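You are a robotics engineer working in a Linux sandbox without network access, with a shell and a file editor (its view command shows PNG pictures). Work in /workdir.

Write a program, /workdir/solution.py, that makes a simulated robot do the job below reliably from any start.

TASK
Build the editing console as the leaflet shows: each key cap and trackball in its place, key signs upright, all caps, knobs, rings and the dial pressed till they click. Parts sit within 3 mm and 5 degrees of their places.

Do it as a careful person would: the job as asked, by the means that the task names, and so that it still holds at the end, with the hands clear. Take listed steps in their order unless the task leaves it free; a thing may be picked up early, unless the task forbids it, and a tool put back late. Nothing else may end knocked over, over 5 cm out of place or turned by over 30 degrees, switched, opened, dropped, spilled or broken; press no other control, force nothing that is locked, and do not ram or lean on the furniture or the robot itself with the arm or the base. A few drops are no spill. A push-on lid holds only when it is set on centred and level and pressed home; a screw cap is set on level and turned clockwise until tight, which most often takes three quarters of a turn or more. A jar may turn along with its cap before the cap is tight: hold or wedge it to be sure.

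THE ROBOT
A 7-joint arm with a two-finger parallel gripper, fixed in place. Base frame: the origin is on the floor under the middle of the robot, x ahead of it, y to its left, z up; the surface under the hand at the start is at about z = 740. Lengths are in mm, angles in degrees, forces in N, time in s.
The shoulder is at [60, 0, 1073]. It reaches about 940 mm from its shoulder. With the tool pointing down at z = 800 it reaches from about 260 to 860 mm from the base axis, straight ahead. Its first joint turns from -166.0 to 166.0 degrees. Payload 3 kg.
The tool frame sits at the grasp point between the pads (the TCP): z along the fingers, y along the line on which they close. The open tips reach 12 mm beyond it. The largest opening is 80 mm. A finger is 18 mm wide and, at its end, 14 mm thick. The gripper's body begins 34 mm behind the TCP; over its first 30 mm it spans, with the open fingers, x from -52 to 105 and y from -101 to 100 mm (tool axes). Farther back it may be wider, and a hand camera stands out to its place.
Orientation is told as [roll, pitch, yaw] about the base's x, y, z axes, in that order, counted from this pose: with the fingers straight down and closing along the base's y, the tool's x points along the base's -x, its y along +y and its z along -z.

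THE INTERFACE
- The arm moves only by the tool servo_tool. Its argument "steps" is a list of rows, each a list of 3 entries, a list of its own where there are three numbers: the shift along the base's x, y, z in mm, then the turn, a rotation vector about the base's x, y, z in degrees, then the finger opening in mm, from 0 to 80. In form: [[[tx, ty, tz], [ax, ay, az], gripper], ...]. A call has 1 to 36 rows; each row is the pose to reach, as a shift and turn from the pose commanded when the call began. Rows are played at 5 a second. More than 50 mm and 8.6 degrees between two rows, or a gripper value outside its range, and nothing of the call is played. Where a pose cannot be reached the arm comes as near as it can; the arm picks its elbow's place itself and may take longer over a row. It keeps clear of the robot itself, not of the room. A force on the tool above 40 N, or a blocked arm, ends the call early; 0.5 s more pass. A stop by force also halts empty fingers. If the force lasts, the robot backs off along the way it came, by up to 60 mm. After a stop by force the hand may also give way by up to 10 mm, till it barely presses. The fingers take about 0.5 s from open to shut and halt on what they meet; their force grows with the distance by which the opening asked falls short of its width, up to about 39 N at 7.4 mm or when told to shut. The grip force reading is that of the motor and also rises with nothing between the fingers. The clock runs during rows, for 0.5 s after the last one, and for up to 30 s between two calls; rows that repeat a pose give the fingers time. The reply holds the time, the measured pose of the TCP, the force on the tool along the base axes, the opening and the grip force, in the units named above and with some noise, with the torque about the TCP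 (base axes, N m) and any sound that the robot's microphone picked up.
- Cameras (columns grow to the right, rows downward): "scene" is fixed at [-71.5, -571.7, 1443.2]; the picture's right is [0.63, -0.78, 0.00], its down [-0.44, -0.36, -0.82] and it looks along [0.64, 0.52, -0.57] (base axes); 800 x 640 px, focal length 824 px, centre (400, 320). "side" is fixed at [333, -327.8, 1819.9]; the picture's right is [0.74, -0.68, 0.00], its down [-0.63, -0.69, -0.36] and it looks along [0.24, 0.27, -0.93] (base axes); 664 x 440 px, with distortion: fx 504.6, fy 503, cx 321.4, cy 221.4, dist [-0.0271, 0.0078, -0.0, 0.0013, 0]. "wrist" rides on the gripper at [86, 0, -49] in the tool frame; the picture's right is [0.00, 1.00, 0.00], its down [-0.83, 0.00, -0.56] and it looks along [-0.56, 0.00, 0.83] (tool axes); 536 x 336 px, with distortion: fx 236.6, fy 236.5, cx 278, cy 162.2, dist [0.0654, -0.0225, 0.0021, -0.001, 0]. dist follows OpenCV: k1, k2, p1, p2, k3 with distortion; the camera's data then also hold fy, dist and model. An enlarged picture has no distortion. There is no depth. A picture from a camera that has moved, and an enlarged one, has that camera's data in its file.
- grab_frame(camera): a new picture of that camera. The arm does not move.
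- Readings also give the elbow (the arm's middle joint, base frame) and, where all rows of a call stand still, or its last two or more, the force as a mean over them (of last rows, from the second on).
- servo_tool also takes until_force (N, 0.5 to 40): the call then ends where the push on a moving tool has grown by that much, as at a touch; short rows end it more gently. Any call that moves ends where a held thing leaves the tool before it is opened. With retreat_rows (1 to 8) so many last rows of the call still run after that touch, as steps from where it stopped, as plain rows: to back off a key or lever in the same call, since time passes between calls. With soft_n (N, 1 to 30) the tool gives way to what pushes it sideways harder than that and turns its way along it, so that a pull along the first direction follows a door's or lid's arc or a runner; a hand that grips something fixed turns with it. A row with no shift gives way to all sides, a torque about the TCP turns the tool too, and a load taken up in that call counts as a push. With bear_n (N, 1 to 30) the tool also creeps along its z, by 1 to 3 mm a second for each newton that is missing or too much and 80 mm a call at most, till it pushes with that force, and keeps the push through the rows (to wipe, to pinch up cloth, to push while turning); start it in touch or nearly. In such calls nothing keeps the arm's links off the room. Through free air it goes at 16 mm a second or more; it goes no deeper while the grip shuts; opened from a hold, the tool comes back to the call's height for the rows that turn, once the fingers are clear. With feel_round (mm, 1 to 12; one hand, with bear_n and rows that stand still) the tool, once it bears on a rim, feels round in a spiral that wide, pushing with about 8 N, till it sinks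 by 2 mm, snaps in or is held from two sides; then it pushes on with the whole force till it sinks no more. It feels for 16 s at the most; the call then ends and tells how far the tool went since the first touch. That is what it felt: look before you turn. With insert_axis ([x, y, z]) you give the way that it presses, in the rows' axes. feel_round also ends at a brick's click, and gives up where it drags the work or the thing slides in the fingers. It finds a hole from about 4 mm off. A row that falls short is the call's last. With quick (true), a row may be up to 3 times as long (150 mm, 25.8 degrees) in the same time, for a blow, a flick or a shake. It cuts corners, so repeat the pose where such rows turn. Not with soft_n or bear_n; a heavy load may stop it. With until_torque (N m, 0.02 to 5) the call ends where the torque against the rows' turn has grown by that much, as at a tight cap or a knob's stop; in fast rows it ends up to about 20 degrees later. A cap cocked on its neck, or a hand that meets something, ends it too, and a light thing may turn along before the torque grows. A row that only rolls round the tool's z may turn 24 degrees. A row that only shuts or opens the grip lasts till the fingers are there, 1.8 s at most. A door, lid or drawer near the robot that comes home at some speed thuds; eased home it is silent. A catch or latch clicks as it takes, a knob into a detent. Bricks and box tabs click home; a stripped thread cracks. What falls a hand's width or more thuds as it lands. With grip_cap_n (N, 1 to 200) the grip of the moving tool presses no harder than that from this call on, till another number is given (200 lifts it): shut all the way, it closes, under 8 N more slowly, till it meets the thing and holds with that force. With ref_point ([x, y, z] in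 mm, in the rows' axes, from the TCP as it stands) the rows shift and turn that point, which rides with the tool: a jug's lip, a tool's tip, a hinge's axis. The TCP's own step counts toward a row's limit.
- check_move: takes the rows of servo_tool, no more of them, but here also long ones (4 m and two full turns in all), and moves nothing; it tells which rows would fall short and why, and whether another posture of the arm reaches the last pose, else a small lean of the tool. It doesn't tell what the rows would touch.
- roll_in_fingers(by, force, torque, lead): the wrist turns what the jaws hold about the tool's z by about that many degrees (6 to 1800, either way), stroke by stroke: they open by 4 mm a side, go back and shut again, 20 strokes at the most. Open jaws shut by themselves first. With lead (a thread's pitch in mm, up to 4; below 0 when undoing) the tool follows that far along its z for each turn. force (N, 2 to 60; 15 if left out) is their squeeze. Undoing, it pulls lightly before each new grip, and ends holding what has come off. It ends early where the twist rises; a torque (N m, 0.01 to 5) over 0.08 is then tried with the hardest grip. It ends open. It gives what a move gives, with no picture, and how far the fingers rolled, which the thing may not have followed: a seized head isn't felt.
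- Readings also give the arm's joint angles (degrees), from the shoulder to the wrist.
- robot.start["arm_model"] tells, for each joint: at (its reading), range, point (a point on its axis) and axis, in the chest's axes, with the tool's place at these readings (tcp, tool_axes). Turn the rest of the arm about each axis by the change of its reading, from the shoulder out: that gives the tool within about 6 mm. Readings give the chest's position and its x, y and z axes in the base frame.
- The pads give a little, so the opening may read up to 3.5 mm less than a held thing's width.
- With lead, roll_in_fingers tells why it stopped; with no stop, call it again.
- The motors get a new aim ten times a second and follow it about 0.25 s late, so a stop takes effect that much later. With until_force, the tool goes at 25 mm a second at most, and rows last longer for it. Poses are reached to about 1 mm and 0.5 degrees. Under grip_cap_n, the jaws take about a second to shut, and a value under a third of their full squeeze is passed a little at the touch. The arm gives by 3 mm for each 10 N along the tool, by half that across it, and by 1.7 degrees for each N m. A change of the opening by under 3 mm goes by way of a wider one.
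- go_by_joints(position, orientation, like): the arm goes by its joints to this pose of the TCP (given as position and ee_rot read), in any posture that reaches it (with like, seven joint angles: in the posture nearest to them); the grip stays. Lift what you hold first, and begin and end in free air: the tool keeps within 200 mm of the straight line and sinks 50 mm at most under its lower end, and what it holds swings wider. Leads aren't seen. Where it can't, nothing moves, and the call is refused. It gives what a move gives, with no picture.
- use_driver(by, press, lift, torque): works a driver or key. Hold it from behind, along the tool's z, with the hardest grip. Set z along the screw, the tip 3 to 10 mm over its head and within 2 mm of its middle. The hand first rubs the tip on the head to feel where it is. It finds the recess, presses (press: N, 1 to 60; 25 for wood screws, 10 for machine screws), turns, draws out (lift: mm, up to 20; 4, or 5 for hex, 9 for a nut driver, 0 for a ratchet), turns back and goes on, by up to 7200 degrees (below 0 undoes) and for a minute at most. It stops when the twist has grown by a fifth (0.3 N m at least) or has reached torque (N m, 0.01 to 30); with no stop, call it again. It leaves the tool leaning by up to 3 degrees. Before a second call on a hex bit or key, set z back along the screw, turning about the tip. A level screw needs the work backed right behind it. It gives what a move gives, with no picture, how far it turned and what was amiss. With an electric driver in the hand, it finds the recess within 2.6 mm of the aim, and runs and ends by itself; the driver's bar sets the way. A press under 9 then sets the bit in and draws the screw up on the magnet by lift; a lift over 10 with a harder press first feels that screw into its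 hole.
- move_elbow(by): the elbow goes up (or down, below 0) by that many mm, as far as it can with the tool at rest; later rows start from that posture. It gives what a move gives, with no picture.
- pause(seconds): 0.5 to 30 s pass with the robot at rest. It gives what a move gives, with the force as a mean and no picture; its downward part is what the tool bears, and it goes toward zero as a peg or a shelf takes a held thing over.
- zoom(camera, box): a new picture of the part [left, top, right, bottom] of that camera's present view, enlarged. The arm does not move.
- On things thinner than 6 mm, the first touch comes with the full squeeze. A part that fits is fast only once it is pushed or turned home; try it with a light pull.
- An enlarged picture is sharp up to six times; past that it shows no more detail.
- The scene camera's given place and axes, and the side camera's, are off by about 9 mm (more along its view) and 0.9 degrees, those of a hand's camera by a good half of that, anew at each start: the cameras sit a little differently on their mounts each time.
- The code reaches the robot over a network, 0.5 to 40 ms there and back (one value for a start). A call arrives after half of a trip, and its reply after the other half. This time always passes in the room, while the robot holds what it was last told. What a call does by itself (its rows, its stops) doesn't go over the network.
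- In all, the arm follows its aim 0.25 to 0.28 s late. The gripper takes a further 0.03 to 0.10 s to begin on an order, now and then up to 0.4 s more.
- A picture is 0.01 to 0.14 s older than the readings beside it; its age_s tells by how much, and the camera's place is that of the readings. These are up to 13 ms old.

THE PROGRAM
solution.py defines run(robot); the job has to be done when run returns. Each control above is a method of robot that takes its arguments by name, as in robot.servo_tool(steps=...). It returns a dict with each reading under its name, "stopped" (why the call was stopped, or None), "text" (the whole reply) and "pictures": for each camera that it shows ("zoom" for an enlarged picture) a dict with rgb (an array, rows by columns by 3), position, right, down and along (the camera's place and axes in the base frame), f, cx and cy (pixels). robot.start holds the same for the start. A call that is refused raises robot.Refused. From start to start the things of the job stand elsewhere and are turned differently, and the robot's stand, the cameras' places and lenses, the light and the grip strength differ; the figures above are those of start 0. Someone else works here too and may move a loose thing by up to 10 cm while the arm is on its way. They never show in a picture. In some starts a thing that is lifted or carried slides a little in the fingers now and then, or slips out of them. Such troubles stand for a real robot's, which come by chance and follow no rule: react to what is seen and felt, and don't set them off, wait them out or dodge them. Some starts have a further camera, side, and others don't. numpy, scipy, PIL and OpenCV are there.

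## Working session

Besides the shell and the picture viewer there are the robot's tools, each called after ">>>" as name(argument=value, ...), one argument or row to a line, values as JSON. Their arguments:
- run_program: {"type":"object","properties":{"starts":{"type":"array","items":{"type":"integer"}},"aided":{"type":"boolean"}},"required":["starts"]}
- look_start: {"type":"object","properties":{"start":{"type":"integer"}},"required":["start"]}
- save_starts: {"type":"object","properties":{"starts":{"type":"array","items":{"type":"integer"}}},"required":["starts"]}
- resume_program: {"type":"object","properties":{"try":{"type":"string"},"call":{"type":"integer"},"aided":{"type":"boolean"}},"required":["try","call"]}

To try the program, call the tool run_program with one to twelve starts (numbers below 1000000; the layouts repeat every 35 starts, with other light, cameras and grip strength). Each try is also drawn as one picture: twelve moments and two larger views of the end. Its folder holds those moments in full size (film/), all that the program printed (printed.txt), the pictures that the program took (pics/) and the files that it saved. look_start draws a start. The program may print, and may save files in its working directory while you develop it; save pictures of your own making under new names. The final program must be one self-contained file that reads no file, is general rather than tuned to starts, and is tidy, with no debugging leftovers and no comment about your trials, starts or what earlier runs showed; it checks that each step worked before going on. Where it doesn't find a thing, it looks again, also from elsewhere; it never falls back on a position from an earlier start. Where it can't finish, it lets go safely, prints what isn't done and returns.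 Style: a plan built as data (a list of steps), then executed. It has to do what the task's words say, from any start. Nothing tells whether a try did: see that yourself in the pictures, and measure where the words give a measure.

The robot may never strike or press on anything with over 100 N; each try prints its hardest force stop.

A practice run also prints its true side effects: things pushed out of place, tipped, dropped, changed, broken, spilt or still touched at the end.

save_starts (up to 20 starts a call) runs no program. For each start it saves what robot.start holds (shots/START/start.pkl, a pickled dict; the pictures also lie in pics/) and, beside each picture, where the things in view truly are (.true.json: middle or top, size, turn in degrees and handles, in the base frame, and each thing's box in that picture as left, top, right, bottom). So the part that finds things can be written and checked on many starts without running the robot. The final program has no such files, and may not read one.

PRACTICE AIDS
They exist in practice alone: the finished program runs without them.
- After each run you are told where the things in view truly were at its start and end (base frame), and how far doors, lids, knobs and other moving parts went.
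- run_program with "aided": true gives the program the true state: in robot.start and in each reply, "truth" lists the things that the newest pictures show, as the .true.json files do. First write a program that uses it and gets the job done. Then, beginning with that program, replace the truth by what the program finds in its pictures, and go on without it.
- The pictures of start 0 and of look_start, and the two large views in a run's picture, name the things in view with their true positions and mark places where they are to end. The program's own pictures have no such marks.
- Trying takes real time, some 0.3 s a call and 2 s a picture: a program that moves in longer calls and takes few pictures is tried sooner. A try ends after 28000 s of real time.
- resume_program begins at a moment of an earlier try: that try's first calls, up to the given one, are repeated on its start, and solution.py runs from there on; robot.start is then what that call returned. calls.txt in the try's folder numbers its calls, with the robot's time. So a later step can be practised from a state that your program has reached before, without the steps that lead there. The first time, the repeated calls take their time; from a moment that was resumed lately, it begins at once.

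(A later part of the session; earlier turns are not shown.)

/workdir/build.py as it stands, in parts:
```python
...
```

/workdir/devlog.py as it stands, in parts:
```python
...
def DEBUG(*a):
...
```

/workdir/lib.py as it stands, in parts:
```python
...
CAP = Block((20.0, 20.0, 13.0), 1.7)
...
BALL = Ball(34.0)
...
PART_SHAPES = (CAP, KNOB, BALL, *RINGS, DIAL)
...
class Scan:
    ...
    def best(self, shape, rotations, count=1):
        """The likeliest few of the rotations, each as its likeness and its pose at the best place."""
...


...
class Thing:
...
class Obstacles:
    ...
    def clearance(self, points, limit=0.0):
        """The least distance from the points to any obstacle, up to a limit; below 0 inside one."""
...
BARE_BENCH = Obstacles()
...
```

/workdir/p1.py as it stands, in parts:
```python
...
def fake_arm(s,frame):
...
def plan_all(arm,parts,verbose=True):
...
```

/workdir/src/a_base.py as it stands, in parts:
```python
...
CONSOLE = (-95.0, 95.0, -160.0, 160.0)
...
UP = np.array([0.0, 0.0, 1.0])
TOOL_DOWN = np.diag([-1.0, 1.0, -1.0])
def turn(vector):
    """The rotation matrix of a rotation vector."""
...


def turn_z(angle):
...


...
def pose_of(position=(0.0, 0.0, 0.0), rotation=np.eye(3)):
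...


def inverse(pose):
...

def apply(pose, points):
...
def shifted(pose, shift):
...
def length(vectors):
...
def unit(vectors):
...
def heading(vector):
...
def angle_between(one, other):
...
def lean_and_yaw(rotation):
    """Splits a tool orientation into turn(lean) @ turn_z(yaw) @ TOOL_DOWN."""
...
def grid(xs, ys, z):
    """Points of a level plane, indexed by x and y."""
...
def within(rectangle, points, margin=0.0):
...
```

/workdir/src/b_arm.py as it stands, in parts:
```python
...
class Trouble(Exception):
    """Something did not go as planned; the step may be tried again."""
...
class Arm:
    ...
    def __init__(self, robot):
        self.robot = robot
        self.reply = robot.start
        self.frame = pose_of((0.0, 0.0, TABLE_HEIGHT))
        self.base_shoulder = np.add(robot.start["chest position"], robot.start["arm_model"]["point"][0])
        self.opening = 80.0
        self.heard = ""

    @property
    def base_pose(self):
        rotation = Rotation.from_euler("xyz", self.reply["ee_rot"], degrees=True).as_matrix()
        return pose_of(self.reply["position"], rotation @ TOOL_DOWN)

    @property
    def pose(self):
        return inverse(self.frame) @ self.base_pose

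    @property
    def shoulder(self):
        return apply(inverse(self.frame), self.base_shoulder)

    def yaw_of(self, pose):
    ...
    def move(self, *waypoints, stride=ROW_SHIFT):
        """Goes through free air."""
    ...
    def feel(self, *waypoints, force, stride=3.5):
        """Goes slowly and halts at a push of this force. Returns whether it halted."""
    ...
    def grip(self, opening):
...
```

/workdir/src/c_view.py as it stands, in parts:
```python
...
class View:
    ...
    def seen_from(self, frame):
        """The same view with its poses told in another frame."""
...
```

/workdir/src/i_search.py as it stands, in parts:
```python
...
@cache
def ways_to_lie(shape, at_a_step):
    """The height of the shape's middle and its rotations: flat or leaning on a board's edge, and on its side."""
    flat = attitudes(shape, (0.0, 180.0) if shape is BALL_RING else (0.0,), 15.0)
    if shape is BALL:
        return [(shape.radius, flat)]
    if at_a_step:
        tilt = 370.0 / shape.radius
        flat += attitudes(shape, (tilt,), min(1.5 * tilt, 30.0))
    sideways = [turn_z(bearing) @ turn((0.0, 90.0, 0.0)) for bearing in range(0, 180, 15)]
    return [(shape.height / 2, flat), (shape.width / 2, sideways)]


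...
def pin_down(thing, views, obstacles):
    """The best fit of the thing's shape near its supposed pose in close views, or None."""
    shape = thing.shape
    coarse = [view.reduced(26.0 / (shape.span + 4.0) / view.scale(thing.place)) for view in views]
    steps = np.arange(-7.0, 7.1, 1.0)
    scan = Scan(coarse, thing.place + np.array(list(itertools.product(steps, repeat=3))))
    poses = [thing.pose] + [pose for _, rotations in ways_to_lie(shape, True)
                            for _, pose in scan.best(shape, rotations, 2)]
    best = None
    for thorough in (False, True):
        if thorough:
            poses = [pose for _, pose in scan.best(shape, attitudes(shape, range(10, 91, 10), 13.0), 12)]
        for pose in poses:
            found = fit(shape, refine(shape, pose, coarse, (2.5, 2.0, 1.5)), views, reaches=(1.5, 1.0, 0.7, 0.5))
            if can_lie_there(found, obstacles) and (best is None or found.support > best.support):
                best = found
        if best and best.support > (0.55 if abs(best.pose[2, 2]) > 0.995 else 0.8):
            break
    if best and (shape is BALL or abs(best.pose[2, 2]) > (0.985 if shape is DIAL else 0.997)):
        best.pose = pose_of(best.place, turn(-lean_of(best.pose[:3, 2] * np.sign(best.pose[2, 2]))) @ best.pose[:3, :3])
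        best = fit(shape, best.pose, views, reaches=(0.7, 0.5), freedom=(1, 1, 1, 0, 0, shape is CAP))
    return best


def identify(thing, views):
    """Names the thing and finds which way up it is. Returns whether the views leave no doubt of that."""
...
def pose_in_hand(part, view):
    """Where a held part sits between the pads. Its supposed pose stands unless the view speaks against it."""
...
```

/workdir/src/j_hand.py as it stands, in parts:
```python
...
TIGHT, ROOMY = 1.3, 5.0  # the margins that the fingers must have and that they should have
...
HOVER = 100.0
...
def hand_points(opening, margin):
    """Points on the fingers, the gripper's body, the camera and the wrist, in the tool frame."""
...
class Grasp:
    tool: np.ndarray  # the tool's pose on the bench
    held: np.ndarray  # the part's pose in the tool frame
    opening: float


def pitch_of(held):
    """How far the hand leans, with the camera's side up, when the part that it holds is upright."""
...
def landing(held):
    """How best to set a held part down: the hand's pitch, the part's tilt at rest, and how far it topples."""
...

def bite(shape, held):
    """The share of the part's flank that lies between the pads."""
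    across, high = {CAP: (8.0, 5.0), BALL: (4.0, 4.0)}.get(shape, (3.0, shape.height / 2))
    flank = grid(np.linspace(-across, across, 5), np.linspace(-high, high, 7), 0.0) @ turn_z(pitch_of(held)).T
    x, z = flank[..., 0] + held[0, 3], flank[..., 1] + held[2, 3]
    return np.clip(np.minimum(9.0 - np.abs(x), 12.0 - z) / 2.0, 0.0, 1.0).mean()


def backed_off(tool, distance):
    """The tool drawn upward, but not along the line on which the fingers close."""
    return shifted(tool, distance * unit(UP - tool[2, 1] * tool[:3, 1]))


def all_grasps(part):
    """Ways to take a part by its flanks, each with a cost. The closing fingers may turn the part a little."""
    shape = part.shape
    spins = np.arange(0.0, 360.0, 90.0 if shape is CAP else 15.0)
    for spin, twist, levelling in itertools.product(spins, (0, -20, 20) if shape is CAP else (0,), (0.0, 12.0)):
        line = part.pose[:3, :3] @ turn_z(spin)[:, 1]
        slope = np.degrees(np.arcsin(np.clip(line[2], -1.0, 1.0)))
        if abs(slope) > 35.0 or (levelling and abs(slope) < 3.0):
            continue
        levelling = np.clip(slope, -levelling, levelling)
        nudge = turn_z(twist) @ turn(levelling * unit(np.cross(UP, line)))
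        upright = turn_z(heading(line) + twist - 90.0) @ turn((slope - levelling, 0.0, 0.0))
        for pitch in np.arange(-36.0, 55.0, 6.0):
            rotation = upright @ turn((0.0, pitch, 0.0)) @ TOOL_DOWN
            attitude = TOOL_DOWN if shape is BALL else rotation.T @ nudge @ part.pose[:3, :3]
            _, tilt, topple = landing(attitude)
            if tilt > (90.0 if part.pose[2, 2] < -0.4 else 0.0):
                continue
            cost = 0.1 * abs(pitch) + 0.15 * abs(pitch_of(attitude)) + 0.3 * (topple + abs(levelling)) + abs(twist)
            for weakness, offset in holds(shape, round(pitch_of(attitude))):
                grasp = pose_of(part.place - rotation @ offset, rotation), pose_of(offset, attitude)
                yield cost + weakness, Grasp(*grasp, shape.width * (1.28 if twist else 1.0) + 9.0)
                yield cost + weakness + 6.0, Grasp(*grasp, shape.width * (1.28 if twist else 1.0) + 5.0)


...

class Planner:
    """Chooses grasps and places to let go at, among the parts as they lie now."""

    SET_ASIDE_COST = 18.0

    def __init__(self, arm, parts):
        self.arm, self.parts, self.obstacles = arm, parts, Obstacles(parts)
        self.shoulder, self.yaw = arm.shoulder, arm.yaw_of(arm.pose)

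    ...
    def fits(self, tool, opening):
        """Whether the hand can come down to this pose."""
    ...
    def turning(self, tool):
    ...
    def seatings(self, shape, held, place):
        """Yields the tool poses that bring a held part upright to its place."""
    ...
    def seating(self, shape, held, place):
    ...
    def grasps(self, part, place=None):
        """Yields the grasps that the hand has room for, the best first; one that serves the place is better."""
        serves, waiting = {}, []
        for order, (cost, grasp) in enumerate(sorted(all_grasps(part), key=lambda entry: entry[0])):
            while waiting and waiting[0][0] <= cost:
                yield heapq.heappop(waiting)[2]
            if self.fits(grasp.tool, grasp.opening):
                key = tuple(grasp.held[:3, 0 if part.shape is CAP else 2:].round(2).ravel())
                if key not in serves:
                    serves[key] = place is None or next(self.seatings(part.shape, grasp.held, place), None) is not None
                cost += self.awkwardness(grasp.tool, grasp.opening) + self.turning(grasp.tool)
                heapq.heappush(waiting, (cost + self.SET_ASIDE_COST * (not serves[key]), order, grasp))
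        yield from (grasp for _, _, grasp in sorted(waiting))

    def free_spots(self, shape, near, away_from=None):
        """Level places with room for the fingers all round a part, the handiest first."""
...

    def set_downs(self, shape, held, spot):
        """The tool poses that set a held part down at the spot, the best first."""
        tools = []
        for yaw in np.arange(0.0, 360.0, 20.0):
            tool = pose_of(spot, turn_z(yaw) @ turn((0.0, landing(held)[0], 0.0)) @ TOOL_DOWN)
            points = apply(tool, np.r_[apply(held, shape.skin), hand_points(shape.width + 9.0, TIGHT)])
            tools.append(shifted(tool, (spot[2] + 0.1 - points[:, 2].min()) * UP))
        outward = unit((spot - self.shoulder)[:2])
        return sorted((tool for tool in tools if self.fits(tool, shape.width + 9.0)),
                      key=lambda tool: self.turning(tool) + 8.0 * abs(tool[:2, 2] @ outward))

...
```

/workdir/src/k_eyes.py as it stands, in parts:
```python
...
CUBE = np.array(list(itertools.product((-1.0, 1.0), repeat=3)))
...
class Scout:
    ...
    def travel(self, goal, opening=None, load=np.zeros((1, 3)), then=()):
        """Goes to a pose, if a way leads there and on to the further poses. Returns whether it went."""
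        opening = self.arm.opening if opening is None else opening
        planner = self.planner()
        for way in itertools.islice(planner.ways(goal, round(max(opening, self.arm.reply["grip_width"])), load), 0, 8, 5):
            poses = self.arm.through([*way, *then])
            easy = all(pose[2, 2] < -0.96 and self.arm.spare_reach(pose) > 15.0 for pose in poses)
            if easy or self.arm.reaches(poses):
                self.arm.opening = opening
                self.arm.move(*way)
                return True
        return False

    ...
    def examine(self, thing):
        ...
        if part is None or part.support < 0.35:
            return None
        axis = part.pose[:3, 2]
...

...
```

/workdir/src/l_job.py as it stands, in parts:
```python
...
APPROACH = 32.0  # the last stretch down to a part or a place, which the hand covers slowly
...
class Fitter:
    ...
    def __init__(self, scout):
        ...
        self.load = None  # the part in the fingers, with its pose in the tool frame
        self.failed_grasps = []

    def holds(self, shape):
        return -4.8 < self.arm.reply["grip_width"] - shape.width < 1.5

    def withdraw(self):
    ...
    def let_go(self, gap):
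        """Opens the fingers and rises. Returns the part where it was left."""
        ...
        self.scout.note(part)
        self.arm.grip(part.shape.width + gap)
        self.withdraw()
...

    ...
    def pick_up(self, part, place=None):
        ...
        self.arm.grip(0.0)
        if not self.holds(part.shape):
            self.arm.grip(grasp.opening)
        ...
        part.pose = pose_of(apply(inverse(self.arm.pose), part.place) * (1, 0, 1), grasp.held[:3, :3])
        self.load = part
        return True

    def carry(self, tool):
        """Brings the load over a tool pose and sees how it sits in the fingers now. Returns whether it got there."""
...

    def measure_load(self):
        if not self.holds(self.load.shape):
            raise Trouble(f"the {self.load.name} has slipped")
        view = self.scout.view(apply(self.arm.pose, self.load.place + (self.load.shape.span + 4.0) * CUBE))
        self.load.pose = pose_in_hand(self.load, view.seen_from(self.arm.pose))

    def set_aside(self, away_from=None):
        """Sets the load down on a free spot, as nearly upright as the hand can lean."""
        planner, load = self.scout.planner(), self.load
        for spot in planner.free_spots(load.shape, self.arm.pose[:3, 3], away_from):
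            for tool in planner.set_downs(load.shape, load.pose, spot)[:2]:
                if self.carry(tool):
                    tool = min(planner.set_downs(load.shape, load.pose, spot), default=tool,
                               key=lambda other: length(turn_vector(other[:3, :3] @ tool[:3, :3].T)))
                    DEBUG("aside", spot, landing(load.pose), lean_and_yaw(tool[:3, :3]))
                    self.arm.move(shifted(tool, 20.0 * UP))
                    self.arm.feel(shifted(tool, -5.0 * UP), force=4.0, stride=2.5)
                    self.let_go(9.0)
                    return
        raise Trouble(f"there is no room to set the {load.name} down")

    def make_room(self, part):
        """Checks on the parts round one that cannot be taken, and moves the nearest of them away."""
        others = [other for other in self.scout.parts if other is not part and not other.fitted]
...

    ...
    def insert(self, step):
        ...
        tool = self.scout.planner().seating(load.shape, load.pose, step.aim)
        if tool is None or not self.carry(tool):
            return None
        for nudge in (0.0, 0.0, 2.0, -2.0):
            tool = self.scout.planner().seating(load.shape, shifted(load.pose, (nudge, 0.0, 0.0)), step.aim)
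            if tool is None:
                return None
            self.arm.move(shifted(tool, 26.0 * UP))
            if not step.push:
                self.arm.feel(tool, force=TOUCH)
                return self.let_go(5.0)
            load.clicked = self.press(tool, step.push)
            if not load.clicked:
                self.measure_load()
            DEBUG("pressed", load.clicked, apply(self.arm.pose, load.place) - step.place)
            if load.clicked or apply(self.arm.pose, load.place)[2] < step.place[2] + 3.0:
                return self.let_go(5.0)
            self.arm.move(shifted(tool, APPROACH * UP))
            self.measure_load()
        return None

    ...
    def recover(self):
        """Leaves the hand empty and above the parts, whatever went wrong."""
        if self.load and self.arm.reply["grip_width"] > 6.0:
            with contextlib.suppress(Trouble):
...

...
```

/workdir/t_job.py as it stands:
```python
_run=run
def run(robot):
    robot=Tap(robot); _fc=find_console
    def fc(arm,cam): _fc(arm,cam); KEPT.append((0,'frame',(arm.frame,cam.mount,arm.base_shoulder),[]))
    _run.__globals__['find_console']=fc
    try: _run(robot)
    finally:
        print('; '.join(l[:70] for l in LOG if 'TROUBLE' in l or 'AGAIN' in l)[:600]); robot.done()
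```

```bash
cd /workdir && cat > ed.py <<'E'
def sub(p,a,b):
    p='/workdir/src/'+p if '/' not in p and p[1]=='_' and p[0]!='t' else p
    s=open(p).read(); assert s.count(a)>=1,(p,a); open(p,'w').write(s.replace(a,b))
def span(p,a,b,new):
    """replace from the start of a up to (not including) b"""
    p='/workdir/src/'+p; s=open(p).read(); i=s.index(a); j=s.index(b,i) if b else len(s); open(p,'w').write(s[:i]+new+s[j:])
E
python3 - <<'E'
from ed import *
sub('j_hand.py','''    opening: float

''','''    opening: float
    square: bool  # by the flanks, as is needed to fit the part; any other grasp serves only to move it

''')
span('j_hand.py','def bite(','def backed_off','')
span('j_hand.py','def all_grasps(','class Planner','''def closing_lines(part):
    """Yields hand attitudes for a part, the turn that the closing fingers give it, and whether they take it squarely."""
    for spin in np.arange(0.0, 360.0, 90.0 if part.shape is CAP else 15.0):
        line = part.pose[:3, :3] @ turn_z(spin)[:, 1]
        slope = 90.0 - angle_between(line, UP)
        for levelling in {0.0, np.clip(slope, -12.0, 12.0) * (abs(slope) > 3.0)} if abs(slope) < 35.0 else ():
            yield (turn_z(heading(line) - 90.0) @ turn((slope - levelling, 0.0, 0.0)),
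                   levelling * unit(np.cross(UP, line)), True)
    if part.shape is CAP or part.pose[2, 2] < 0.9:
        yield from ((turn_z(yaw), np.zeros(3), False) for yaw in np.arange(0.0, 360.0, 15.0))


def holds(shape, attitude):
    """Places for a part's middle between the pads, each with a cost for a weak hold."""
    skin = shape.skin @ attitude.T
    offsets = grid((0.0, -3.0, 3.0, -6.0, 6.0), np.arange(5.5, 16.5, 1.5), 0.0).reshape(-1, 3)[:, [0, 2, 1]]
    shares = 1.0
    for side in (skin[:, 1], -skin[:, 1]):
        touching = skin[side > side.max() - 0.6] + offsets[:, None]
        margins = np.minimum(10.5 - np.abs(touching[..., 0]), 12.0 - touching[..., 2])
        shares = np.minimum(shares, np.clip(margins / 3.0, 0.0, 1.0).mean(axis=1))
    return [(50.0 * (1.0 - share) ** 2 + 0.4 * abs(offset[0]) + 0.2 * offset[2], offset)
            for share, offset in zip(shares, offsets) if share > (0.9 if shape is BALL else 0.24)]


def all_grasps(part):
    """Ways to take a part, each with a cost."""
    for hand, nudge, square in closing_lines(part):
        for pitch in np.arange(-36.0, 55.0, 6.0 if square else 12.0):
            rotation = hand @ turn((0.0, pitch, 0.0)) @ TOOL_DOWN
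            attitude = TOOL_DOWN if part.shape is BALL else rotation.T @ turn(nudge) @ part.pose[:3, :3]
            _, tilt, topple = landing(attitude)
            rights_it = square and tilt <= (90.0 if part.pose[2, 2] < -0.4 else 0.0)
            cost = 0.15 * abs(pitch_of(attitude)) + 0.3 * (topple + length(nudge)) if rights_it else 60.0
            width = np.ptp(part.shape.skin @ attitude[1]).round()
            for (weakness, offset), gap in itertools.product(holds(part.shape, attitude), (9.0, 5.0)):
                yield (cost + 0.1 * abs(pitch) + weakness + 1.5 * (9.0 - gap),
                       Grasp(pose_of(part.place - rotation @ offset, rotation), pose_of(offset, attitude),
                             width + gap, square))


''')
sub('j_hand.py','''                    serves[key] = place is None or next(self.seatings(part.shape, grasp.held, place), None) is not None
''','''                    serves[key] = place is None or (
                        grasp.square and next(self.seatings(part.shape, grasp.held, place), None) is not None)
''')
span('j_hand.py','    def set_downs(','    def ways','''    def set_downs(self, load, pitch, opening, spot):
        """The tool poses of this pitch that set a held part down at the spot, the best first."""
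        tools = []
        for yaw in np.arange(0.0, 360.0, 20.0):
            tool = pose_of(spot, turn_z(yaw) @ turn((0.0, pitch, 0.0)) @ TOOL_DOWN)
            points = apply(tool, np.r_[load.skin, hand_points(opening, TIGHT)])
            tools.append(shifted(tool, (spot[2] + 0.1 - points[:, 2].min()) * UP))
        outward = unit((spot - self.shoulder)[:2])
        return sorted((tool for tool in tools if self.fits(tool, opening)),
                      key=lambda tool: self.turning(tool) + 8.0 * abs(tool[:2, 2] @ outward))

''')
sub('i_search.py','''shape is CAP))
    return best
''','''shape is CAP))
    if best and not within(CONSOLE, best.place):
        best.pose = shifted(best.pose, -BARE_BENCH.clearance(best.skin) * UP)
    return best
''')
# job
sub('l_job.py','''        self.failed_grasps = []

    def holds(self, shape):
        return -4.8 < self.arm.reply["grip_width"] - shape.width < 1.5
''','''        self.square = False  # whether the load is held by its flanks
        self.failed_grasps = []
''')
sub('l_job.py','self.arm.grip(part.shape.width + gap)','self.arm.grip(max(self.arm.width + 1.0, part.shape.width * self.square) + gap)')
sub('l_job.py','if not self.holds(part.shape):','if not 8.0 < self.arm.width < grasp.opening - 2.0:')
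sub('l_job.py','''        self.load = part
''','''        self.load, self.square = part, grasp.square
''')
span('l_job.py','    def measure_load','    def make_room','''    def measure_load(self):
        load = self.load
        if self.arm.width < 8.0:
            raise Trouble(f"the {load.name} has slipped out of the fingers")
        self.square = self.square and -4.8 < self.arm.width - load.shape.width < 1.5
        if self.square:
            view = self.scout.view(apply(self.arm.pose, load.place + (load.shape.span + 4.0) * CUBE))
            load.pose = pose_in_hand(load, view.seen_from(self.arm.pose))

    def set_aside(self, away_from=None):
        """Sets the load down on a free spot, as nearly upright as the hand can lean."""
        planner, load, start = self.scout.planner(), self.load, self.arm.pose
        pitch = landing(load.pose if self.square else inverse(start))[0]
        for spot in planner.free_spots(load.shape, start[:3, 3], away_from):
            for tool in planner.set_downs(load, pitch, round(self.arm.width + 12.0), spot)[:2]:
                if self.scout.travel(shifted(tool, 20.0 * UP), load=load.skin, then=[tool]):
                    DEBUG("aside", spot, self.square, landing(load.pose), lean_and_yaw(tool[:3, :3]))
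                    self.arm.feel(shifted(tool, -4.0 * UP), force=4.0, stride=2.5)
                    self.let_go(9.0)
                    return
        raise Trouble(f"there is no room to set the {load.name} down")

''')
span('l_job.py','    def carry(self','    def measure_load','')
sub('l_job.py','''        if tool is None or not self.carry(tool):
            return None
        for nudge in (0.0, 0.0, 2.0, -2.0):
            tool = self.scout.planner().seating(load.shape, shifted(load.pose, (nudge, 0.0, 0.0)), step.aim)
            if tool is None:
                return None
''','''        for nudge in (0.0, 0.0, 2.0, -2.0):
            if tool is None or not self.square:
                return None
            if self.arm.pose[2, 3] < HOVER and length(self.arm.pose[:2, 3] - tool[:2, 3]) < 8.0:
                self.arm.move(shifted(tool, APPROACH * UP))
            elif not self.scout.travel(shifted(tool, APPROACH * UP), load=load.skin, then=[tool]):
                return None
            self.measure_load()
            tool = self.scout.planner().seating(load.shape, shifted(load.pose, (nudge, 0.0, 0.0)), step.aim)
            if tool is None or not self.square:
                return None
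''')
sub('l_job.py','''            self.arm.move(shifted(tool, APPROACH * UP))
            self.measure_load()
        return None''','''        return None''')
sub('l_job.py','self.arm.reply["grip_width"] > 6.0','self.arm.width > 8.0')
sub('k_eyes.py','self.arm.reply["grip_width"]','self.arm.width')
sub('b_arm.py','''    @property
    def shoulder(self):''','''    @property
    def width(self):
        return self.reply["grip_width"]

    @property
    def shoulder(self):''')
E
python3 build.py t_job.py; python3 - <<'E'
from p1 import *
K=pickle.load(open('runs/016_start26/kept.pkl','rb'))
arm=fake_arm(26,K[0][2][0])
P=[Thing(PART_SHAPES[w[0]],w[1],name=w[2]) for n,k,w,v in K if k=='found']
for p in P: p.pose=shifted(p.pose, -BARE_BENCH.clearance(p.skin) * UP)
plan_all(arm,P)
E
```

```text
green cap [-41. 329.  16.] held [-3.  7.] pitch -0 lean [-0.  0.] yaw 43 open 29 seat 90 0.1s
red cap [152.  44.  16.] held [-3.   8.5] pitch -6 lean [-2. -6.] yaw -18 open 29 seat NONE 0.6s
yellow cap [-54. 193.  16.] held [3.  8.5] pitch 6 lean [-3.  5.] yaw 25 open 25 seat 90 0.5s
blue cap [-134.  -33.    7.] held [-3.  7.] pitch 0 lean [-0.  0.] yaw 22 open 29 seat 90 0.1s
purple cap [172. 106.  16.] held [ 6. 10.] pitch 12 lean [ -5. -11.] yaw 158 open 29 seat -90 0.5s
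brown cap [-156.  185.    7.] held [3. 7.] pitch 0 lean [0. 0.] yaw 13 open 29 seat -90 0.1s
orange cap [-132.  267.   10.] held [0. 7.] pitch 66 lean [ -9. -22.] yaw -21 open 29 seat NONE 0.4s
white cap [-189.   41.    7.] held [3. 7.] pitch 0 lean [0. 0.] yaw -81 open 29 seat -90 0.1s
teal cap [-54. 242.  16.] held [-3.  7.] pitch -0 lean [0. 0.] yaw -25 open 29 seat 90 0.1s
pink cap [-176.  114.    7.] held [-3.  7.] pitch -0 lean [-0.  0.] yaw 85 open 29 seat 90 0.2s
knob [132. 251.  18.] held [0. 7.] pitch -18 lean [ -0. -18.] yaw -0 open 32 seat 0 0.4s
knob [ 77. 369.  12.] held [0. 7.] pitch 120 lean [30. -2.] yaw -94 open 32 seat NONE 1.7s
black ball [  35. -203.   26.] held [0.  8.5] pitch 0 lean [0. 0.] yaw 0 open 43 seat 0 0.2s
grey ball [ 156. -155.   26.] held [0. 7.] pitch 0 lean [  6. -23.] yaw 15 open 43 seat 0 0.4s
white ball [-170.  -91.   17.] held [0. 7.] pitch 0 lean [0. 0.] yaw 0 open 43 seat 0 0.2s
ball ring [-118. -343.   14.] held [0.  5.5] pitch 0 lean [  5. -11.] yaw 16 open 65 seat 0 0.6s
ball ring [  33. -398.    8.] held [6. 7.] pitch -18 lean [-13. -13.] yaw -45 open 65 seat -30 0.6s
ball ring [ 137. -346.   17.] held [-6.  7.] pitch 36 lean [-18. -31.] yaw 150 open 65 seat NONE 1.2s
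shuttle ring [159. -69.  16.] held [-3.   8.5] pitch 18 lean [ -5. -17.] yaw 165 open 67 seat 0 0.9s
dial [ 157. -260.   20.] held [ 3. 13.] pitch -24 lean [ -6. -23.] yaw -15 open 45 seat 0 1.8s
```

```bash
cd /workdir && python3 - <<'E'
from ed import *
sub('j_hand.py','np.minimum(10.5 - np.abs(touching[..., 0]), 12.0 - touching[..., 2])','12.0 - np.maximum(np.abs(touching[..., 0]), touching[..., 2])')
sub('j_hand.py','0.4 * abs(offset[0])','0.15 * offset[0] ** 2')
E
python3 build.py t_job.py
```

```text
(no output)
```

>>> run_program(
  starts=[0],
)

```text
start 0: the program ran to its end; ended at 775 s after 574 calls; force stops 0; side effects: none; picture: runs/017_start0/film.png
truly, at the start (base frame, mm): black trackball middle [674.0, -368.0, 757.0], turned 80.0 degrees; grey trackball middle [439.0, -234.0, 757.0], turned 13.0 degrees; white trackball middle [672.0, -279.0, 766.0], turned -29.0 degrees; green key cap middle [605.0, 306.0, 755.0], turned 106.0 degrees; red key cap middle [414.0, 336.0, 746.0], turned 108.0 degrees; yellow key cap middle [667.0, 225.0, 755.0], turned 65.0 degrees; blue key cap middle [632.0, 352.0, 755.0], turned 99.0 degrees; purple key cap middle [540.0, 392.0, 750.0], turned -173.0 degrees; brown key cap middle [738.0, 190.0, 755.0], turned 82.0 degrees; orange key cap middle [758.0, 349.0, 755.0], turned 165.0 degrees; white key cap middle [420.0, 116.0, 746.0], turned 67.0 degrees; teal key cap middle [767.0, 97.0, 755.0], turned 152.0 degrees; pink key cap middle [610.0, 228.0, 755.0], turned -44.0 degrees; silver ball ring middle [591.0, -350.0, 753.0], turned 96.0 degrees; silver ball ring middle [747.0, -281.0, 756.0], turned 139.0 degrees; silver ball ring middle [770.0, -175.0, 756.0], turned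 -21.0 degrees
truly, at the end (base frame, mm): black trackball middle [567.0, 137.0, 784.0], turned 79.0 degrees; grey trackball middle [566.0, 63.0, 784.0], turned 31.0 degrees; white trackball middle [566.0, -11.0, 784.0], turned -35.0 degrees; green key cap middle [685.0, 155.0, 788.0], turned -91.0 degrees; red key cap middle [685.0, 119.0, 788.0], turned -90.0 degrees; yellow key cap middle [685.0, 83.0, 788.0], turned -91.0 degrees; blue key cap middle [685.0, 47.0, 788.0], turned -90.0 degrees; purple key cap middle [685.0, 11.0, 788.0], turned -90.0 degrees; brown key cap middle [643.0, 155.0, 788.0], turned -90.0 degrees; orange key cap middle [644.0, 119.0, 787.0], turned -90.0 degrees; white key cap middle [644.0, 83.0, 787.0], turned -90.0 degrees; teal key cap middle [643.0, 47.0, 787.0], turned -90.0 degrees; pink key cap middle [643.0, 11.0, 788.0], turned -91.0 degrees; silver ball ring middle [566.0, -11.0, 785.0], turned 89.0 degrees; silver ball ring middle [566.0, 137.0, 785.0], turned 164.0 degrees; silver ball ring middle [566.0, 63.0, 785.0], turned 10.0 degrees
The console is built.
[134] AGAIN purple cap; [152] AGAIN purple cap; [167] AGAIN purple cap; [217] AGAIN orange cap; [338] AGAIN knob; [366] AGAIN black ball; [393] AGAIN grey ball; [405] AGAIN grey ball; [447] AGAIN ball ring; [459] AGAIN ball ring; [471] AGAIN ball ring; [517] AGAIN ball ring; [535] AGAIN ball ring
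real 916 cpu 61
```

```bash
cd /workdir; grep -v '   > ' runs/017_start0/log.txt | grep -v -E 'calibration|survey|\] sign|\] votes|\] examine' | cut -c1-170 | sed -e 's/np.float64//; s/array//' | sed -n 4,200p
```

```text
[62] is <green cap [-10.4 286.   15.5] tilt 0 yaw -164 s=0.93 c=0.2> True 2 #11
[63] grasp [0. 0. 7.] pitch 0.00 (([-0.,  0.,  0.]), (15.65342555844083)) 29.00
[64] sees green cap [ 0.22 -0.11  0.  ] 0.81 0.91 #12
[68] in hand [-2.81  1.32] -0.7 s=0.01; [-0.17 -0.93] 2.2 s=0.02; 0.00 True #13
[70] pressed True [-0.28  0.15 -0.9 ]
[73] sees green cap [-0.54  0.13  0.  ] 1.18 0.92 #14
[73] DONE green cap
[77] is <red cap [-201.1  315.8    6.6] tilt 0 yaw -162 s=0.83 c=0.3> True 2 #16
[78] grasp [0. 0. 7.] pitch 0.00 (([0., 0., 0.]), (108.11682393559221)) 29.00
[79] sees red cap [0.42 0.08 0.  ] 0.41 0.97 #17
[84] in hand [-0.5  -0.15] 1.3 s=0.00; [ 0.65 -0.98] -1.4 s=0.85; 0.71 False #18
[86] pressed True [-0.05  0.32  0.07]
[89] sees red cap [-0.11 -0.19  0.  ] 0.36 0.96 #19
[89] DONE red cap
[93] is <yellow cap [ 51.7 205.   15.8] tilt 0 yaw 155 s=0.84 c=0.4> True 2 #21
[94] grasp [0. 0. 7.] pitch 0.00 (([-0.,  0.,  0.]), (65.48624533101136)) 29.00
[95] sees yellow cap [ 0.23 -0.2   0.  ] 0.63 0.91 #22
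[99] in hand [-1.34  0.  ] 1.1 s=0.00; [ 1.27 -1.83] -2.0 s=0.78; 0.30 True #23
[101] pressed True [-0.05  1.77  1.83]
[104] sees yellow cap [ 0.03 -0.53  0.  ] 0.85 0.95 #24
[104] DONE yellow cap
[108] is <blue cap [ 16.7 332.   15.6] tilt 0 yaw -171 s=0.88 c=0.5> True 2 #26
[109] grasp [0. 0. 7.] pitch -0.00 (([0., 0., 0.]), (99.0623868298959)) 29.00
[110] sees blue cap [-0.07 -0.05  0.  ] 0.71 0.95 #27
[115] in hand [ 2.1  -0.75] -0.8 s=0.44; [-1.8  -0.79] 1.9 s=0.04; 0.01 True #28
[117] pressed True [-0.11  1.57 -0.76]
[120] sees blue cap [-0.12 -0.62  0.  ] 0.23 0.94 #29
[120] DONE blue cap
[124] is <purple cap [-75.1 371.8  10. ] tilt 90 yaw -170 s=0.82 c=0.2> True 2 #31
[126] grasp [3.  0.  8.5] pitch 59.99 (([29.67,  4.48,  0.  ]), (97.82401014146534)) 29.00
[127] sees purple cap [ 0.21 -0.33  0.  ] 0.00 0.91 #32
[131] aside [-60. 225.   9.] True ((48.0), 0.0, np.float64(11.98556575711929)) (([-41.57, -24.  ,   0.  ]), np.float64(119.99999997790793))
[134] AGAIN purple cap
[141] is <purple cap [-55.4 218.4  15.7] tilt 180 yaw 30 s=0.84 c=0.5> False 3 #34
[143] grasp [ 0.   0.  11.5] pitch 150.00 (([-26.08, -14.83,   0.  ]), (-60.37315766499256)) 29.00
[144] sees purple cap [ 0.27 -0.35  0.  ] 0.24 0.93 #35
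[149] aside [-60. 225.   9.] True ((48.0), 90.0, np.float64(12.000000026869145)) (([-41.57, -24.  ,   0.  ]), np.float64(119.99999997790793))
[152] AGAIN purple cap
[157] is <purple cap [-58.  220.9  19. ] tilt 90 yaw 101 s=0.92 c=0.5> True 2 #37
[159] grasp [3.  0.  5.5] pitch 71.76 (([15.62,  8.95,  0.  ]), (119.55617624917573)) 29.00
[160] sees purple cap [-0.21  0.3   0.  ] 0.00 0.93 #38
[164] aside [-60. 225.   9.] True ((48.0), 0.0, np.float64(23.764707935600626)) (([-41.57, -24.  ,   0.  ]), np.float64(119.99999997790793))
[167] AGAIN purple cap
[172] is <purple cap [-57.9 224.5  15.5] tilt 0 yaw 123 s=0.90 c=0.6> True 2 #40
[173] grasp [0. 0. 7.] pitch 0.00 (([0., 0., 0.]), (33.15418910122994)) 29.00
[174] sees purple cap [0.15 0.1  0.  ] 0.76 0.95 #41
[178] in hand [-1.78  0.18] 1.1 s=0.01; [-0.47 -0.71] -1.5 s=0.86; 0.37 False #42
[180] pressed True [ 0.   -0.18 -0.28]
[183] sees purple cap [ 0.19 -0.69  0.  ] 0.01 0.94 #43
[183] DONE purple cap
[188] is <brown cap [122.9 170.3  15.5] tilt 0 yaw 173 s=0.83 c=0.2> True 2 #45
[189] grasp [0.  0.  8.5] pitch 6.00 (([0.76, 5.95, 0.  ]), (-7.3144618208895125)) 29.00
[190] sees brown cap [ 0.09 -0.    0.  ] 0.83 0.88 #46
[195] in hand [-3.05  1.37] -0.1 s=0.01; [-4.41 -9.34] -4.5 s=0.02; 0.25 True #47
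[197] pressed True [-0.57 -0.04 -1.69]
[200] sees brown cap [-0.12 -0.42  0.  ] 0.03 0.87 #48
[200] DONE brown cap
[204] is <orange cap [142.6 329.3  15.5] tilt 0 yaw -107 s=0.75 c=1.0> True 2 #50
[206] grasp [0. 0. 7.] pitch -0.00 (([0., 0., 0.]), (163.43321083461328)) 29.00
[207] sees orange cap [ 0.23 -0.09  0.  ] 1.26 0.91 #51
[212] in hand [-3.1   1.58] -1.1 s=0.00; [-16.71   1.06] -31.9 s=0.67; 0.00 True #52
[214] aside [ 15.  -75.   37.1] True ((-30.0), 0.0, np.float64(1.8688009602752338)) (([-29.54,   5.21,   0.  ]), np.float64(-100.00000001511913))
[217] AGAIN orange cap
[230] is <orange cap [ 13.3 -77.8  43.4] tilt 0 yaw -12 s=0.81 c=0.3> True 2 #56
[231] grasp [0. 0. 7.] pitch 0.00 (([-0.,  0.,  0.]), (78.14281427120247)) 29.00
[232] sees orange cap [0.17 0.09 0.  ] 0.06 0.94 #57
[236] in hand [ 0.24 -0.13] -0.3 s=0.00; [ 1.44 -0.92] -2.1 s=0.82; 0.00 True #58
[239] in hand [-1.03  0.51] 2.0 s=0.01; [-0.61  0.22] 1.1 s=0.94; 0.89 False #59
[239] pressed False [ 0.2  -1.47  1.11]
[243] pressed home   [0.13 0.54 0.16]
[245] sees orange cap [0.5  0.18 0.  ] 0.02 0.97 #60
[245] DONE orange cap
[249] is <white cap [-194.7   95.3    6.5] tilt 0 yaw 157 s=0.88 c=0.8> True 2 #62
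[250] grasp [0. 0. 7.] pitch 0.00 (([-0.,  0.,  0.]), (66.97216607810776)) 29.00
[251] sees white cap [0.39 0.34 0.  ] 0.20 0.96 #63
[255] in hand [-0.16 -0.22] 0.2 s=0.91; [ 0.29 -0.58] -1.7 s=0.93; 0.79 False #64
[258] in hand [-0.17 -0.27] 1.6 s=0.94; [-0.2  -0.24] 1.7 s=0.94; 0.82 False #65
[258] pressed False [ 0.13 -0.08  0.13]
[262] pressed home   [-0.14 -0.66  0.36]
[264] sees white cap [ 0.34 -0.32  0.  ] 0.03 0.95 #66
[264] DONE white cap
[268] is <teal cap [152.2  76.9  16. ] tilt 5 yaw -119 s=0.79 c=0.5> True 2 #68
[269] grasp [0.  0.  8.5] pitch -1.77 (([-2.93, -5.24,  0.  ]), (-29.1978471242465)) 29.00
[270] sees teal cap [-0.47  0.13  0.  ] 0.58 0.64 #69
[274] in hand [-1.42  0.68] -2.5 s=0.00; [ 1.28 -1.13] -6.0 s=0.81; 0.67 True #70
[277] in hand [-0.45  0.23] -0.6 s=0.85; [ 0.14 -1.31] 10.9 s=0.87; 0.83 False #71
[277] pressed False [-0.35 -1.01  0.68]
[281] pressed home   [-0.12 -0.16  0.16]
[283] sees teal cap [-0.02  0.31  0.  ] 0.09 0.97 #72
[283] DONE teal cap
[287] is <pink cap [ -5.2 207.8  15.5] tilt 0 yaw 46 s=0.84 c=0.5> True 2 #74
[288] grasp [0. 0. 7.] pitch -0.00 (([0., 0., 0.]), (136.36489959695882)) 29.00
[289] sees pink cap [0.01 0.54 0.  ] 0.07 0.92 #75
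[293] in hand [ 0.87 -0.88] -1.8 s=0.00; [-0.13 -2.09] 6.0 s=0.00; 0.00 True #76
[296] in hand [ 0.99 -0.82] -1.8 s=0.01; [0.46 1.77] -29.4 s=0.80; 0.01 True #77
[296] pressed False [ 2.37 -0.36  2.17]
[300] pressed home  snap [-0.3   1.34  0.46]
[302] sees pink cap [-0.01  0.41  0.  ] 1.01 0.96 #78
[302] DONE pink cap
[306] is <knob [-159.7  261.3    9. ] tilt 0 yaw 0 s=0.77 c=0.7> True 2 #80
[307] grasp [0.  0.  5.5] pitch 0.00 (([-0.,  0.,  0.]), (30.001346120098606)) 32.00
[308] sees knob [0.27 0.12 0.  ] 0.00 0.69 #81
[312] in hand [-0.86 -0.03] -0.4 s=0.43; [-0.   -0.89] 1.0 s=0.58; 0.25 False #82
[315] in hand [ 1.07 -1.09] 1.4 s=0.44; [ 0.65 -1.64] -5.0 s=0.53; 0.22 True #83
[315] pressed False [ 1.8  -1.61 10.4 ]
[317] in hand [ 1.31 -1.25] -0.1 s=0.41; [-1.22 -0.91] -6.4 s=0.63; 0.17 True #84
[319] pressed True [-0.49 -0.02  0.43]
[322] sees knob [-0.43 -0.24  0.  ] 0.00 0.66 #85
[322] DONE knob
[328] is <knob [232.6 346.7   9.1] tilt 0 yaw -0 s=0.77 c=1.0> True 2 #87
[330] grasp [-6.  0.  7.] pitch 36.00 (([ -0., -36.,   0.]), (179.99764960950074)) 32.00
[331] sees knob [-0.04  0.05  0.  ] 0.00 0.69 #88
[335] aside [-60. 210.   9.] True ((35.99999999953233), 0.0, np.float64(0.0)) (([-31.18, -18.  ,   0.  ]), np.float64(119.9999999838776))
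[338] AGAIN knob
[343] is <knob [-60.8 210.8  18. ] tilt 0 yaw 0 s=0.77 c=0.8> True 2 #90
[344] grasp [0.  0.  5.5] pitch 0.00 (([0., 0., 0.]), (90.00679251309238)) 32.00
[345] sees knob [-0.23  0.22  0.  ] 0.00 0.81 #91
[349] in hand [ 0.22 -0.62] 0.7 s=0.62; [ 0.23 -0.63] 0.7 s=0.62; 0.34 False #92
[351] pressed True [-0.43  0.08 -0.5 ]
[354] sees knob [-0.31 -0.66  0.  ] 0.00 0.60 #93
[354] DONE knob
[358] is <black ball [  59.3 -387.8   17. ] tilt 0 yaw 0 s=0.78 c=0.3> True 2 #95
[359] grasp [0. 0. 7.] pitch 0.00 (([0., 0., 0.]), (120.00486766729854)) 43.00
[360] sees black ball [-0.01 -0.07  0.  ] 0.00 0.72 #96
[363] aside [ -60. -285.    9.] True ((0.0), 0.0, np.float64(0.0)) (([0., 0., 0.]), np.float64(119.99999999999999))
[366] AGAIN black ball
[370] is <black ball [ -59.8 -284.2   26. ] tilt 0 yaw 120 s=0.80 c=0.3> True 2 #98
[371] grasp [0. 0. 7.] pitch 0.00 (([-0.,  0.,  0.]), (89.83959474084608)) 43.00
[372] sees black ball [ 0.09 -0.29  0.  ] 0.00 0.73 #99
[376] in hand [-0.99  0.43] 0.0 s=0.69; [-1.18  0.53] 0.0 s=0.70; 0.68 False #100
[381] sees black ball [0.48 0.54 0.  ] 0.00 0.70 #101
[381] DONE black ball
[385] is <grey ball [-176.2 -254.8   17. ] tilt 0 yaw 0 s=0.74 c=0.3> True 2 #103
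[386] grasp [0. 0. 7.] pitch 0.00 (([0., 0., 0.]), (90.00240234760098)) 43.00
[387] sees grey ball [-0.1   0.22  0.  ] 0.00 0.92 #104
[390] aside [-165. -270.    0.] True ((0.0), 0.0, np.float64(0.0)) (([0., 0., 0.]), np.float64(80.0))
[393] AGAIN grey ball
[397] is <grey ball [-165.8 -267.8   17. ] tilt 0 yaw 80 s=0.74 c=0.5> True 2 #106
[398] grasp [0. 0. 7.] pitch 0.00 (([0., 0., 0.]), (49.835523434373926)) 43.00
[399] sees grey ball [-0.17 -0.07  0.  ] 0.00 0.90 #107
[402] aside [-165. -285.    0.] True ((0.0), 0.0, np.float64(0.0)) (([0., 0., 0.]), np.float64(59.99999999999999))
[405] AGAIN grey ball
[409] is <grey ball [-163.9 -285.2   17. ] tilt 0 yaw 60 s=0.71 c=0.6> True 2 #109
[410] grasp [0. 0. 7.] pitch 0.00 (([0., 0., 0.]), (29.93624598055901)) 43.00
[411] sees grey ball [0.05 0.24 0.  ] 0.00 0.88 #110
[415] in hand [-0.09  0.17] 0.0 s=0.70; [-0.4   0.43] 0.0 s=0.69; 0.70 False #111
[420] sees grey ball [0.65 0.76 0.  ] 0.00 0.93 #112
[420] DONE grey ball
[424] is <white ball [  57.5 -299.1   26. ] tilt 0 yaw 0 s=0.90 c=0.5> True 2 #114
[425] grasp [0. 0. 7.] pitch 0.00 (([-0.,  0.,  0.]), (60.00005297585509)) 43.00
[426] sees white ball [-0.09  0.03  0.  ] 0.00 0.96 #115
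[430] in hand [-1.59  0.51] 0.0 s=0.77; [-1.82  0.61] 0.0 s=0.76; 0.53 True #116
[435] sees white ball [-0.92 -0.75  0.  ] 0.00 0.85 #117
[435] DONE white ball
[439] is <ball ring [ 132.6 -300.7   16.5] tilt 0 yaw 0 s=0.84 c=0.5> True 2 #119
[440] grasp [0.  0.  5.5] pitch 0.00 (([-0.,  0.,  0.]), (30.002354954020745)) 65.00
[441] sees ball ring [-0.01 -0.11  0.  ] 0.00 0.91 #120
[444] aside [  30. -285.    9.] True ((5.137738836184311e-08), 0.0, np.float64(0.0)) (([-0.,  0.,  0.]), np.float64(40.0))
[447] AGAIN ball ring
[451] is <ball ring [  29.7 -286.4   16.5] tilt 0 yaw 0 s=0.88 c=0.4> True 2 #122
[452] grasp [0.  0.  5.5] pitch 0.00 (([-0.,  0.,  0.]), (15.000846807387376)) 65.00
[453] sees ball ring [0.12 0.21 0.  ] 0.00 0.94 #123
[456] aside [  30. -285.    9.] True ((2.896681473645176e-08), 0.0, np.float64(0.0)) (([-0.,  0.,  0.]), np.float64(20.0))
[459] AGAIN ball ring
[463] is <ball ring [  28.6 -285.2   16.8] tilt 0 yaw 5 s=0.87 c=0.2> True 2 #125
[464] grasp [0.  0.  5.5] pitch 0.00 (([-0.,  0.,  0.]), (-9.763992623713492)) 65.00
[465] sees ball ring [ 0.27 -0.07  0.  ] 0.00 0.93 #126
[468] aside [  30. -285.    9.] True ((2.074094594543573e-08), 0.0, np.float64(0.0)) (([0., 0., 0.]), np.float64(0.0))
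[471] AGAIN ball ring
[475] is <ball ring [  27.8 -283.6   16.5] tilt 0 yaw 15 s=0.89 c=0.3> True 2 #128
[476] grasp [0.  0.  5.5] pitch 0.00 (([0., 0., 0.]), (-29.76336497515066)) 65.00
[477] sees ball ring [ 0.28 -0.28  0.  ] 0.00 0.90 #129
[481] in hand [-0.03 -0.51] -0.2 s=0.85; [-0.12 -0.47] -0.2 s=0.85; 0.55 False #130
[483] pressed True [-0.75 -0.51 -0.19]
[486] sees ball ring [-0.8  -0.59  0.  ] 0.00 0.90 #131
[486] DONE ball ring
[490] is <ball ring [ 155.2 -194.7   16.8] tilt 0 yaw 0 s=0.89 c=0.6> True 2 #133
[491] grasp [0.  0.  5.5] pitch 0.00 (([-0.,  0.,  0.]), (0.005807656187457156)) 65.00
[492] sees ball ring [ 0.07 -0.22  0.  ] 0.00 0.94 #134
[496] in hand [0.19 0.68] -0.0 s=0.90; [0.18 0.68] -0.0 s=0.90; 0.38 False #135
[499] in hand [ 0.39 -0.34] -1.4 s=0.53; [0.41 0.84] -4.8 s=0.88; 0.42 True #136
[499] pressed False [0.49 0.26 2.17]
[503] pressed home  snap [-1.23  1.49  0.16]
[505] sees ball ring [-0.77 -0.41  0.  ] 0.00 0.90 #137
[505] DONE ball ring
[509] is <ball ring [ -23.6 -370.4   12.8] tilt 11 yaw -90 s=0.84 c=0.6> True 2 #139
[510] grasp [0.  0.  5.5] pitch -1.27 (([12.34, -0.28,  0.  ]), (74.97384173901082)) 65.00
[511] sees ball ring [0.28 0.39 0.  ] 0.38 0.86 #140
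[514] aside [ -30. -285.    9.] True ((-1.273612150609245), 0.0, np.float64(0.0)) (([ 1.25, -0.22,  0.  ]), np.float64(80.00000000062715))
[517] AGAIN ball ring
[521] is <ball ring [ -29.5 -288.6   16.5] tilt 0 yaw -85 s=0.89 c=0.7> True 2 #142
[522] grasp [0.  0.  5.5] pitch 0.00 (([-0.,  0.,  0.]), (50.1365715899777)) 65.00
[523] sees ball ring [0.1  0.48 0.  ] 0.00 0.92 #143
[527] in hand [-0.17 -0.12] -0.2 s=0.90; [-0.17 -0.12] -0.2 s=0.90; 0.83 False #144
[530] in hand [ 0.51 -0.09] -1.3 s=0.50; [-0.36 -0.33] -5.9 s=0.77; 0.44 True #145
[530] pressed False [1.58 1.83 2.97]
[534] pressed home   [ 0.92 -0.11  3.56]
```

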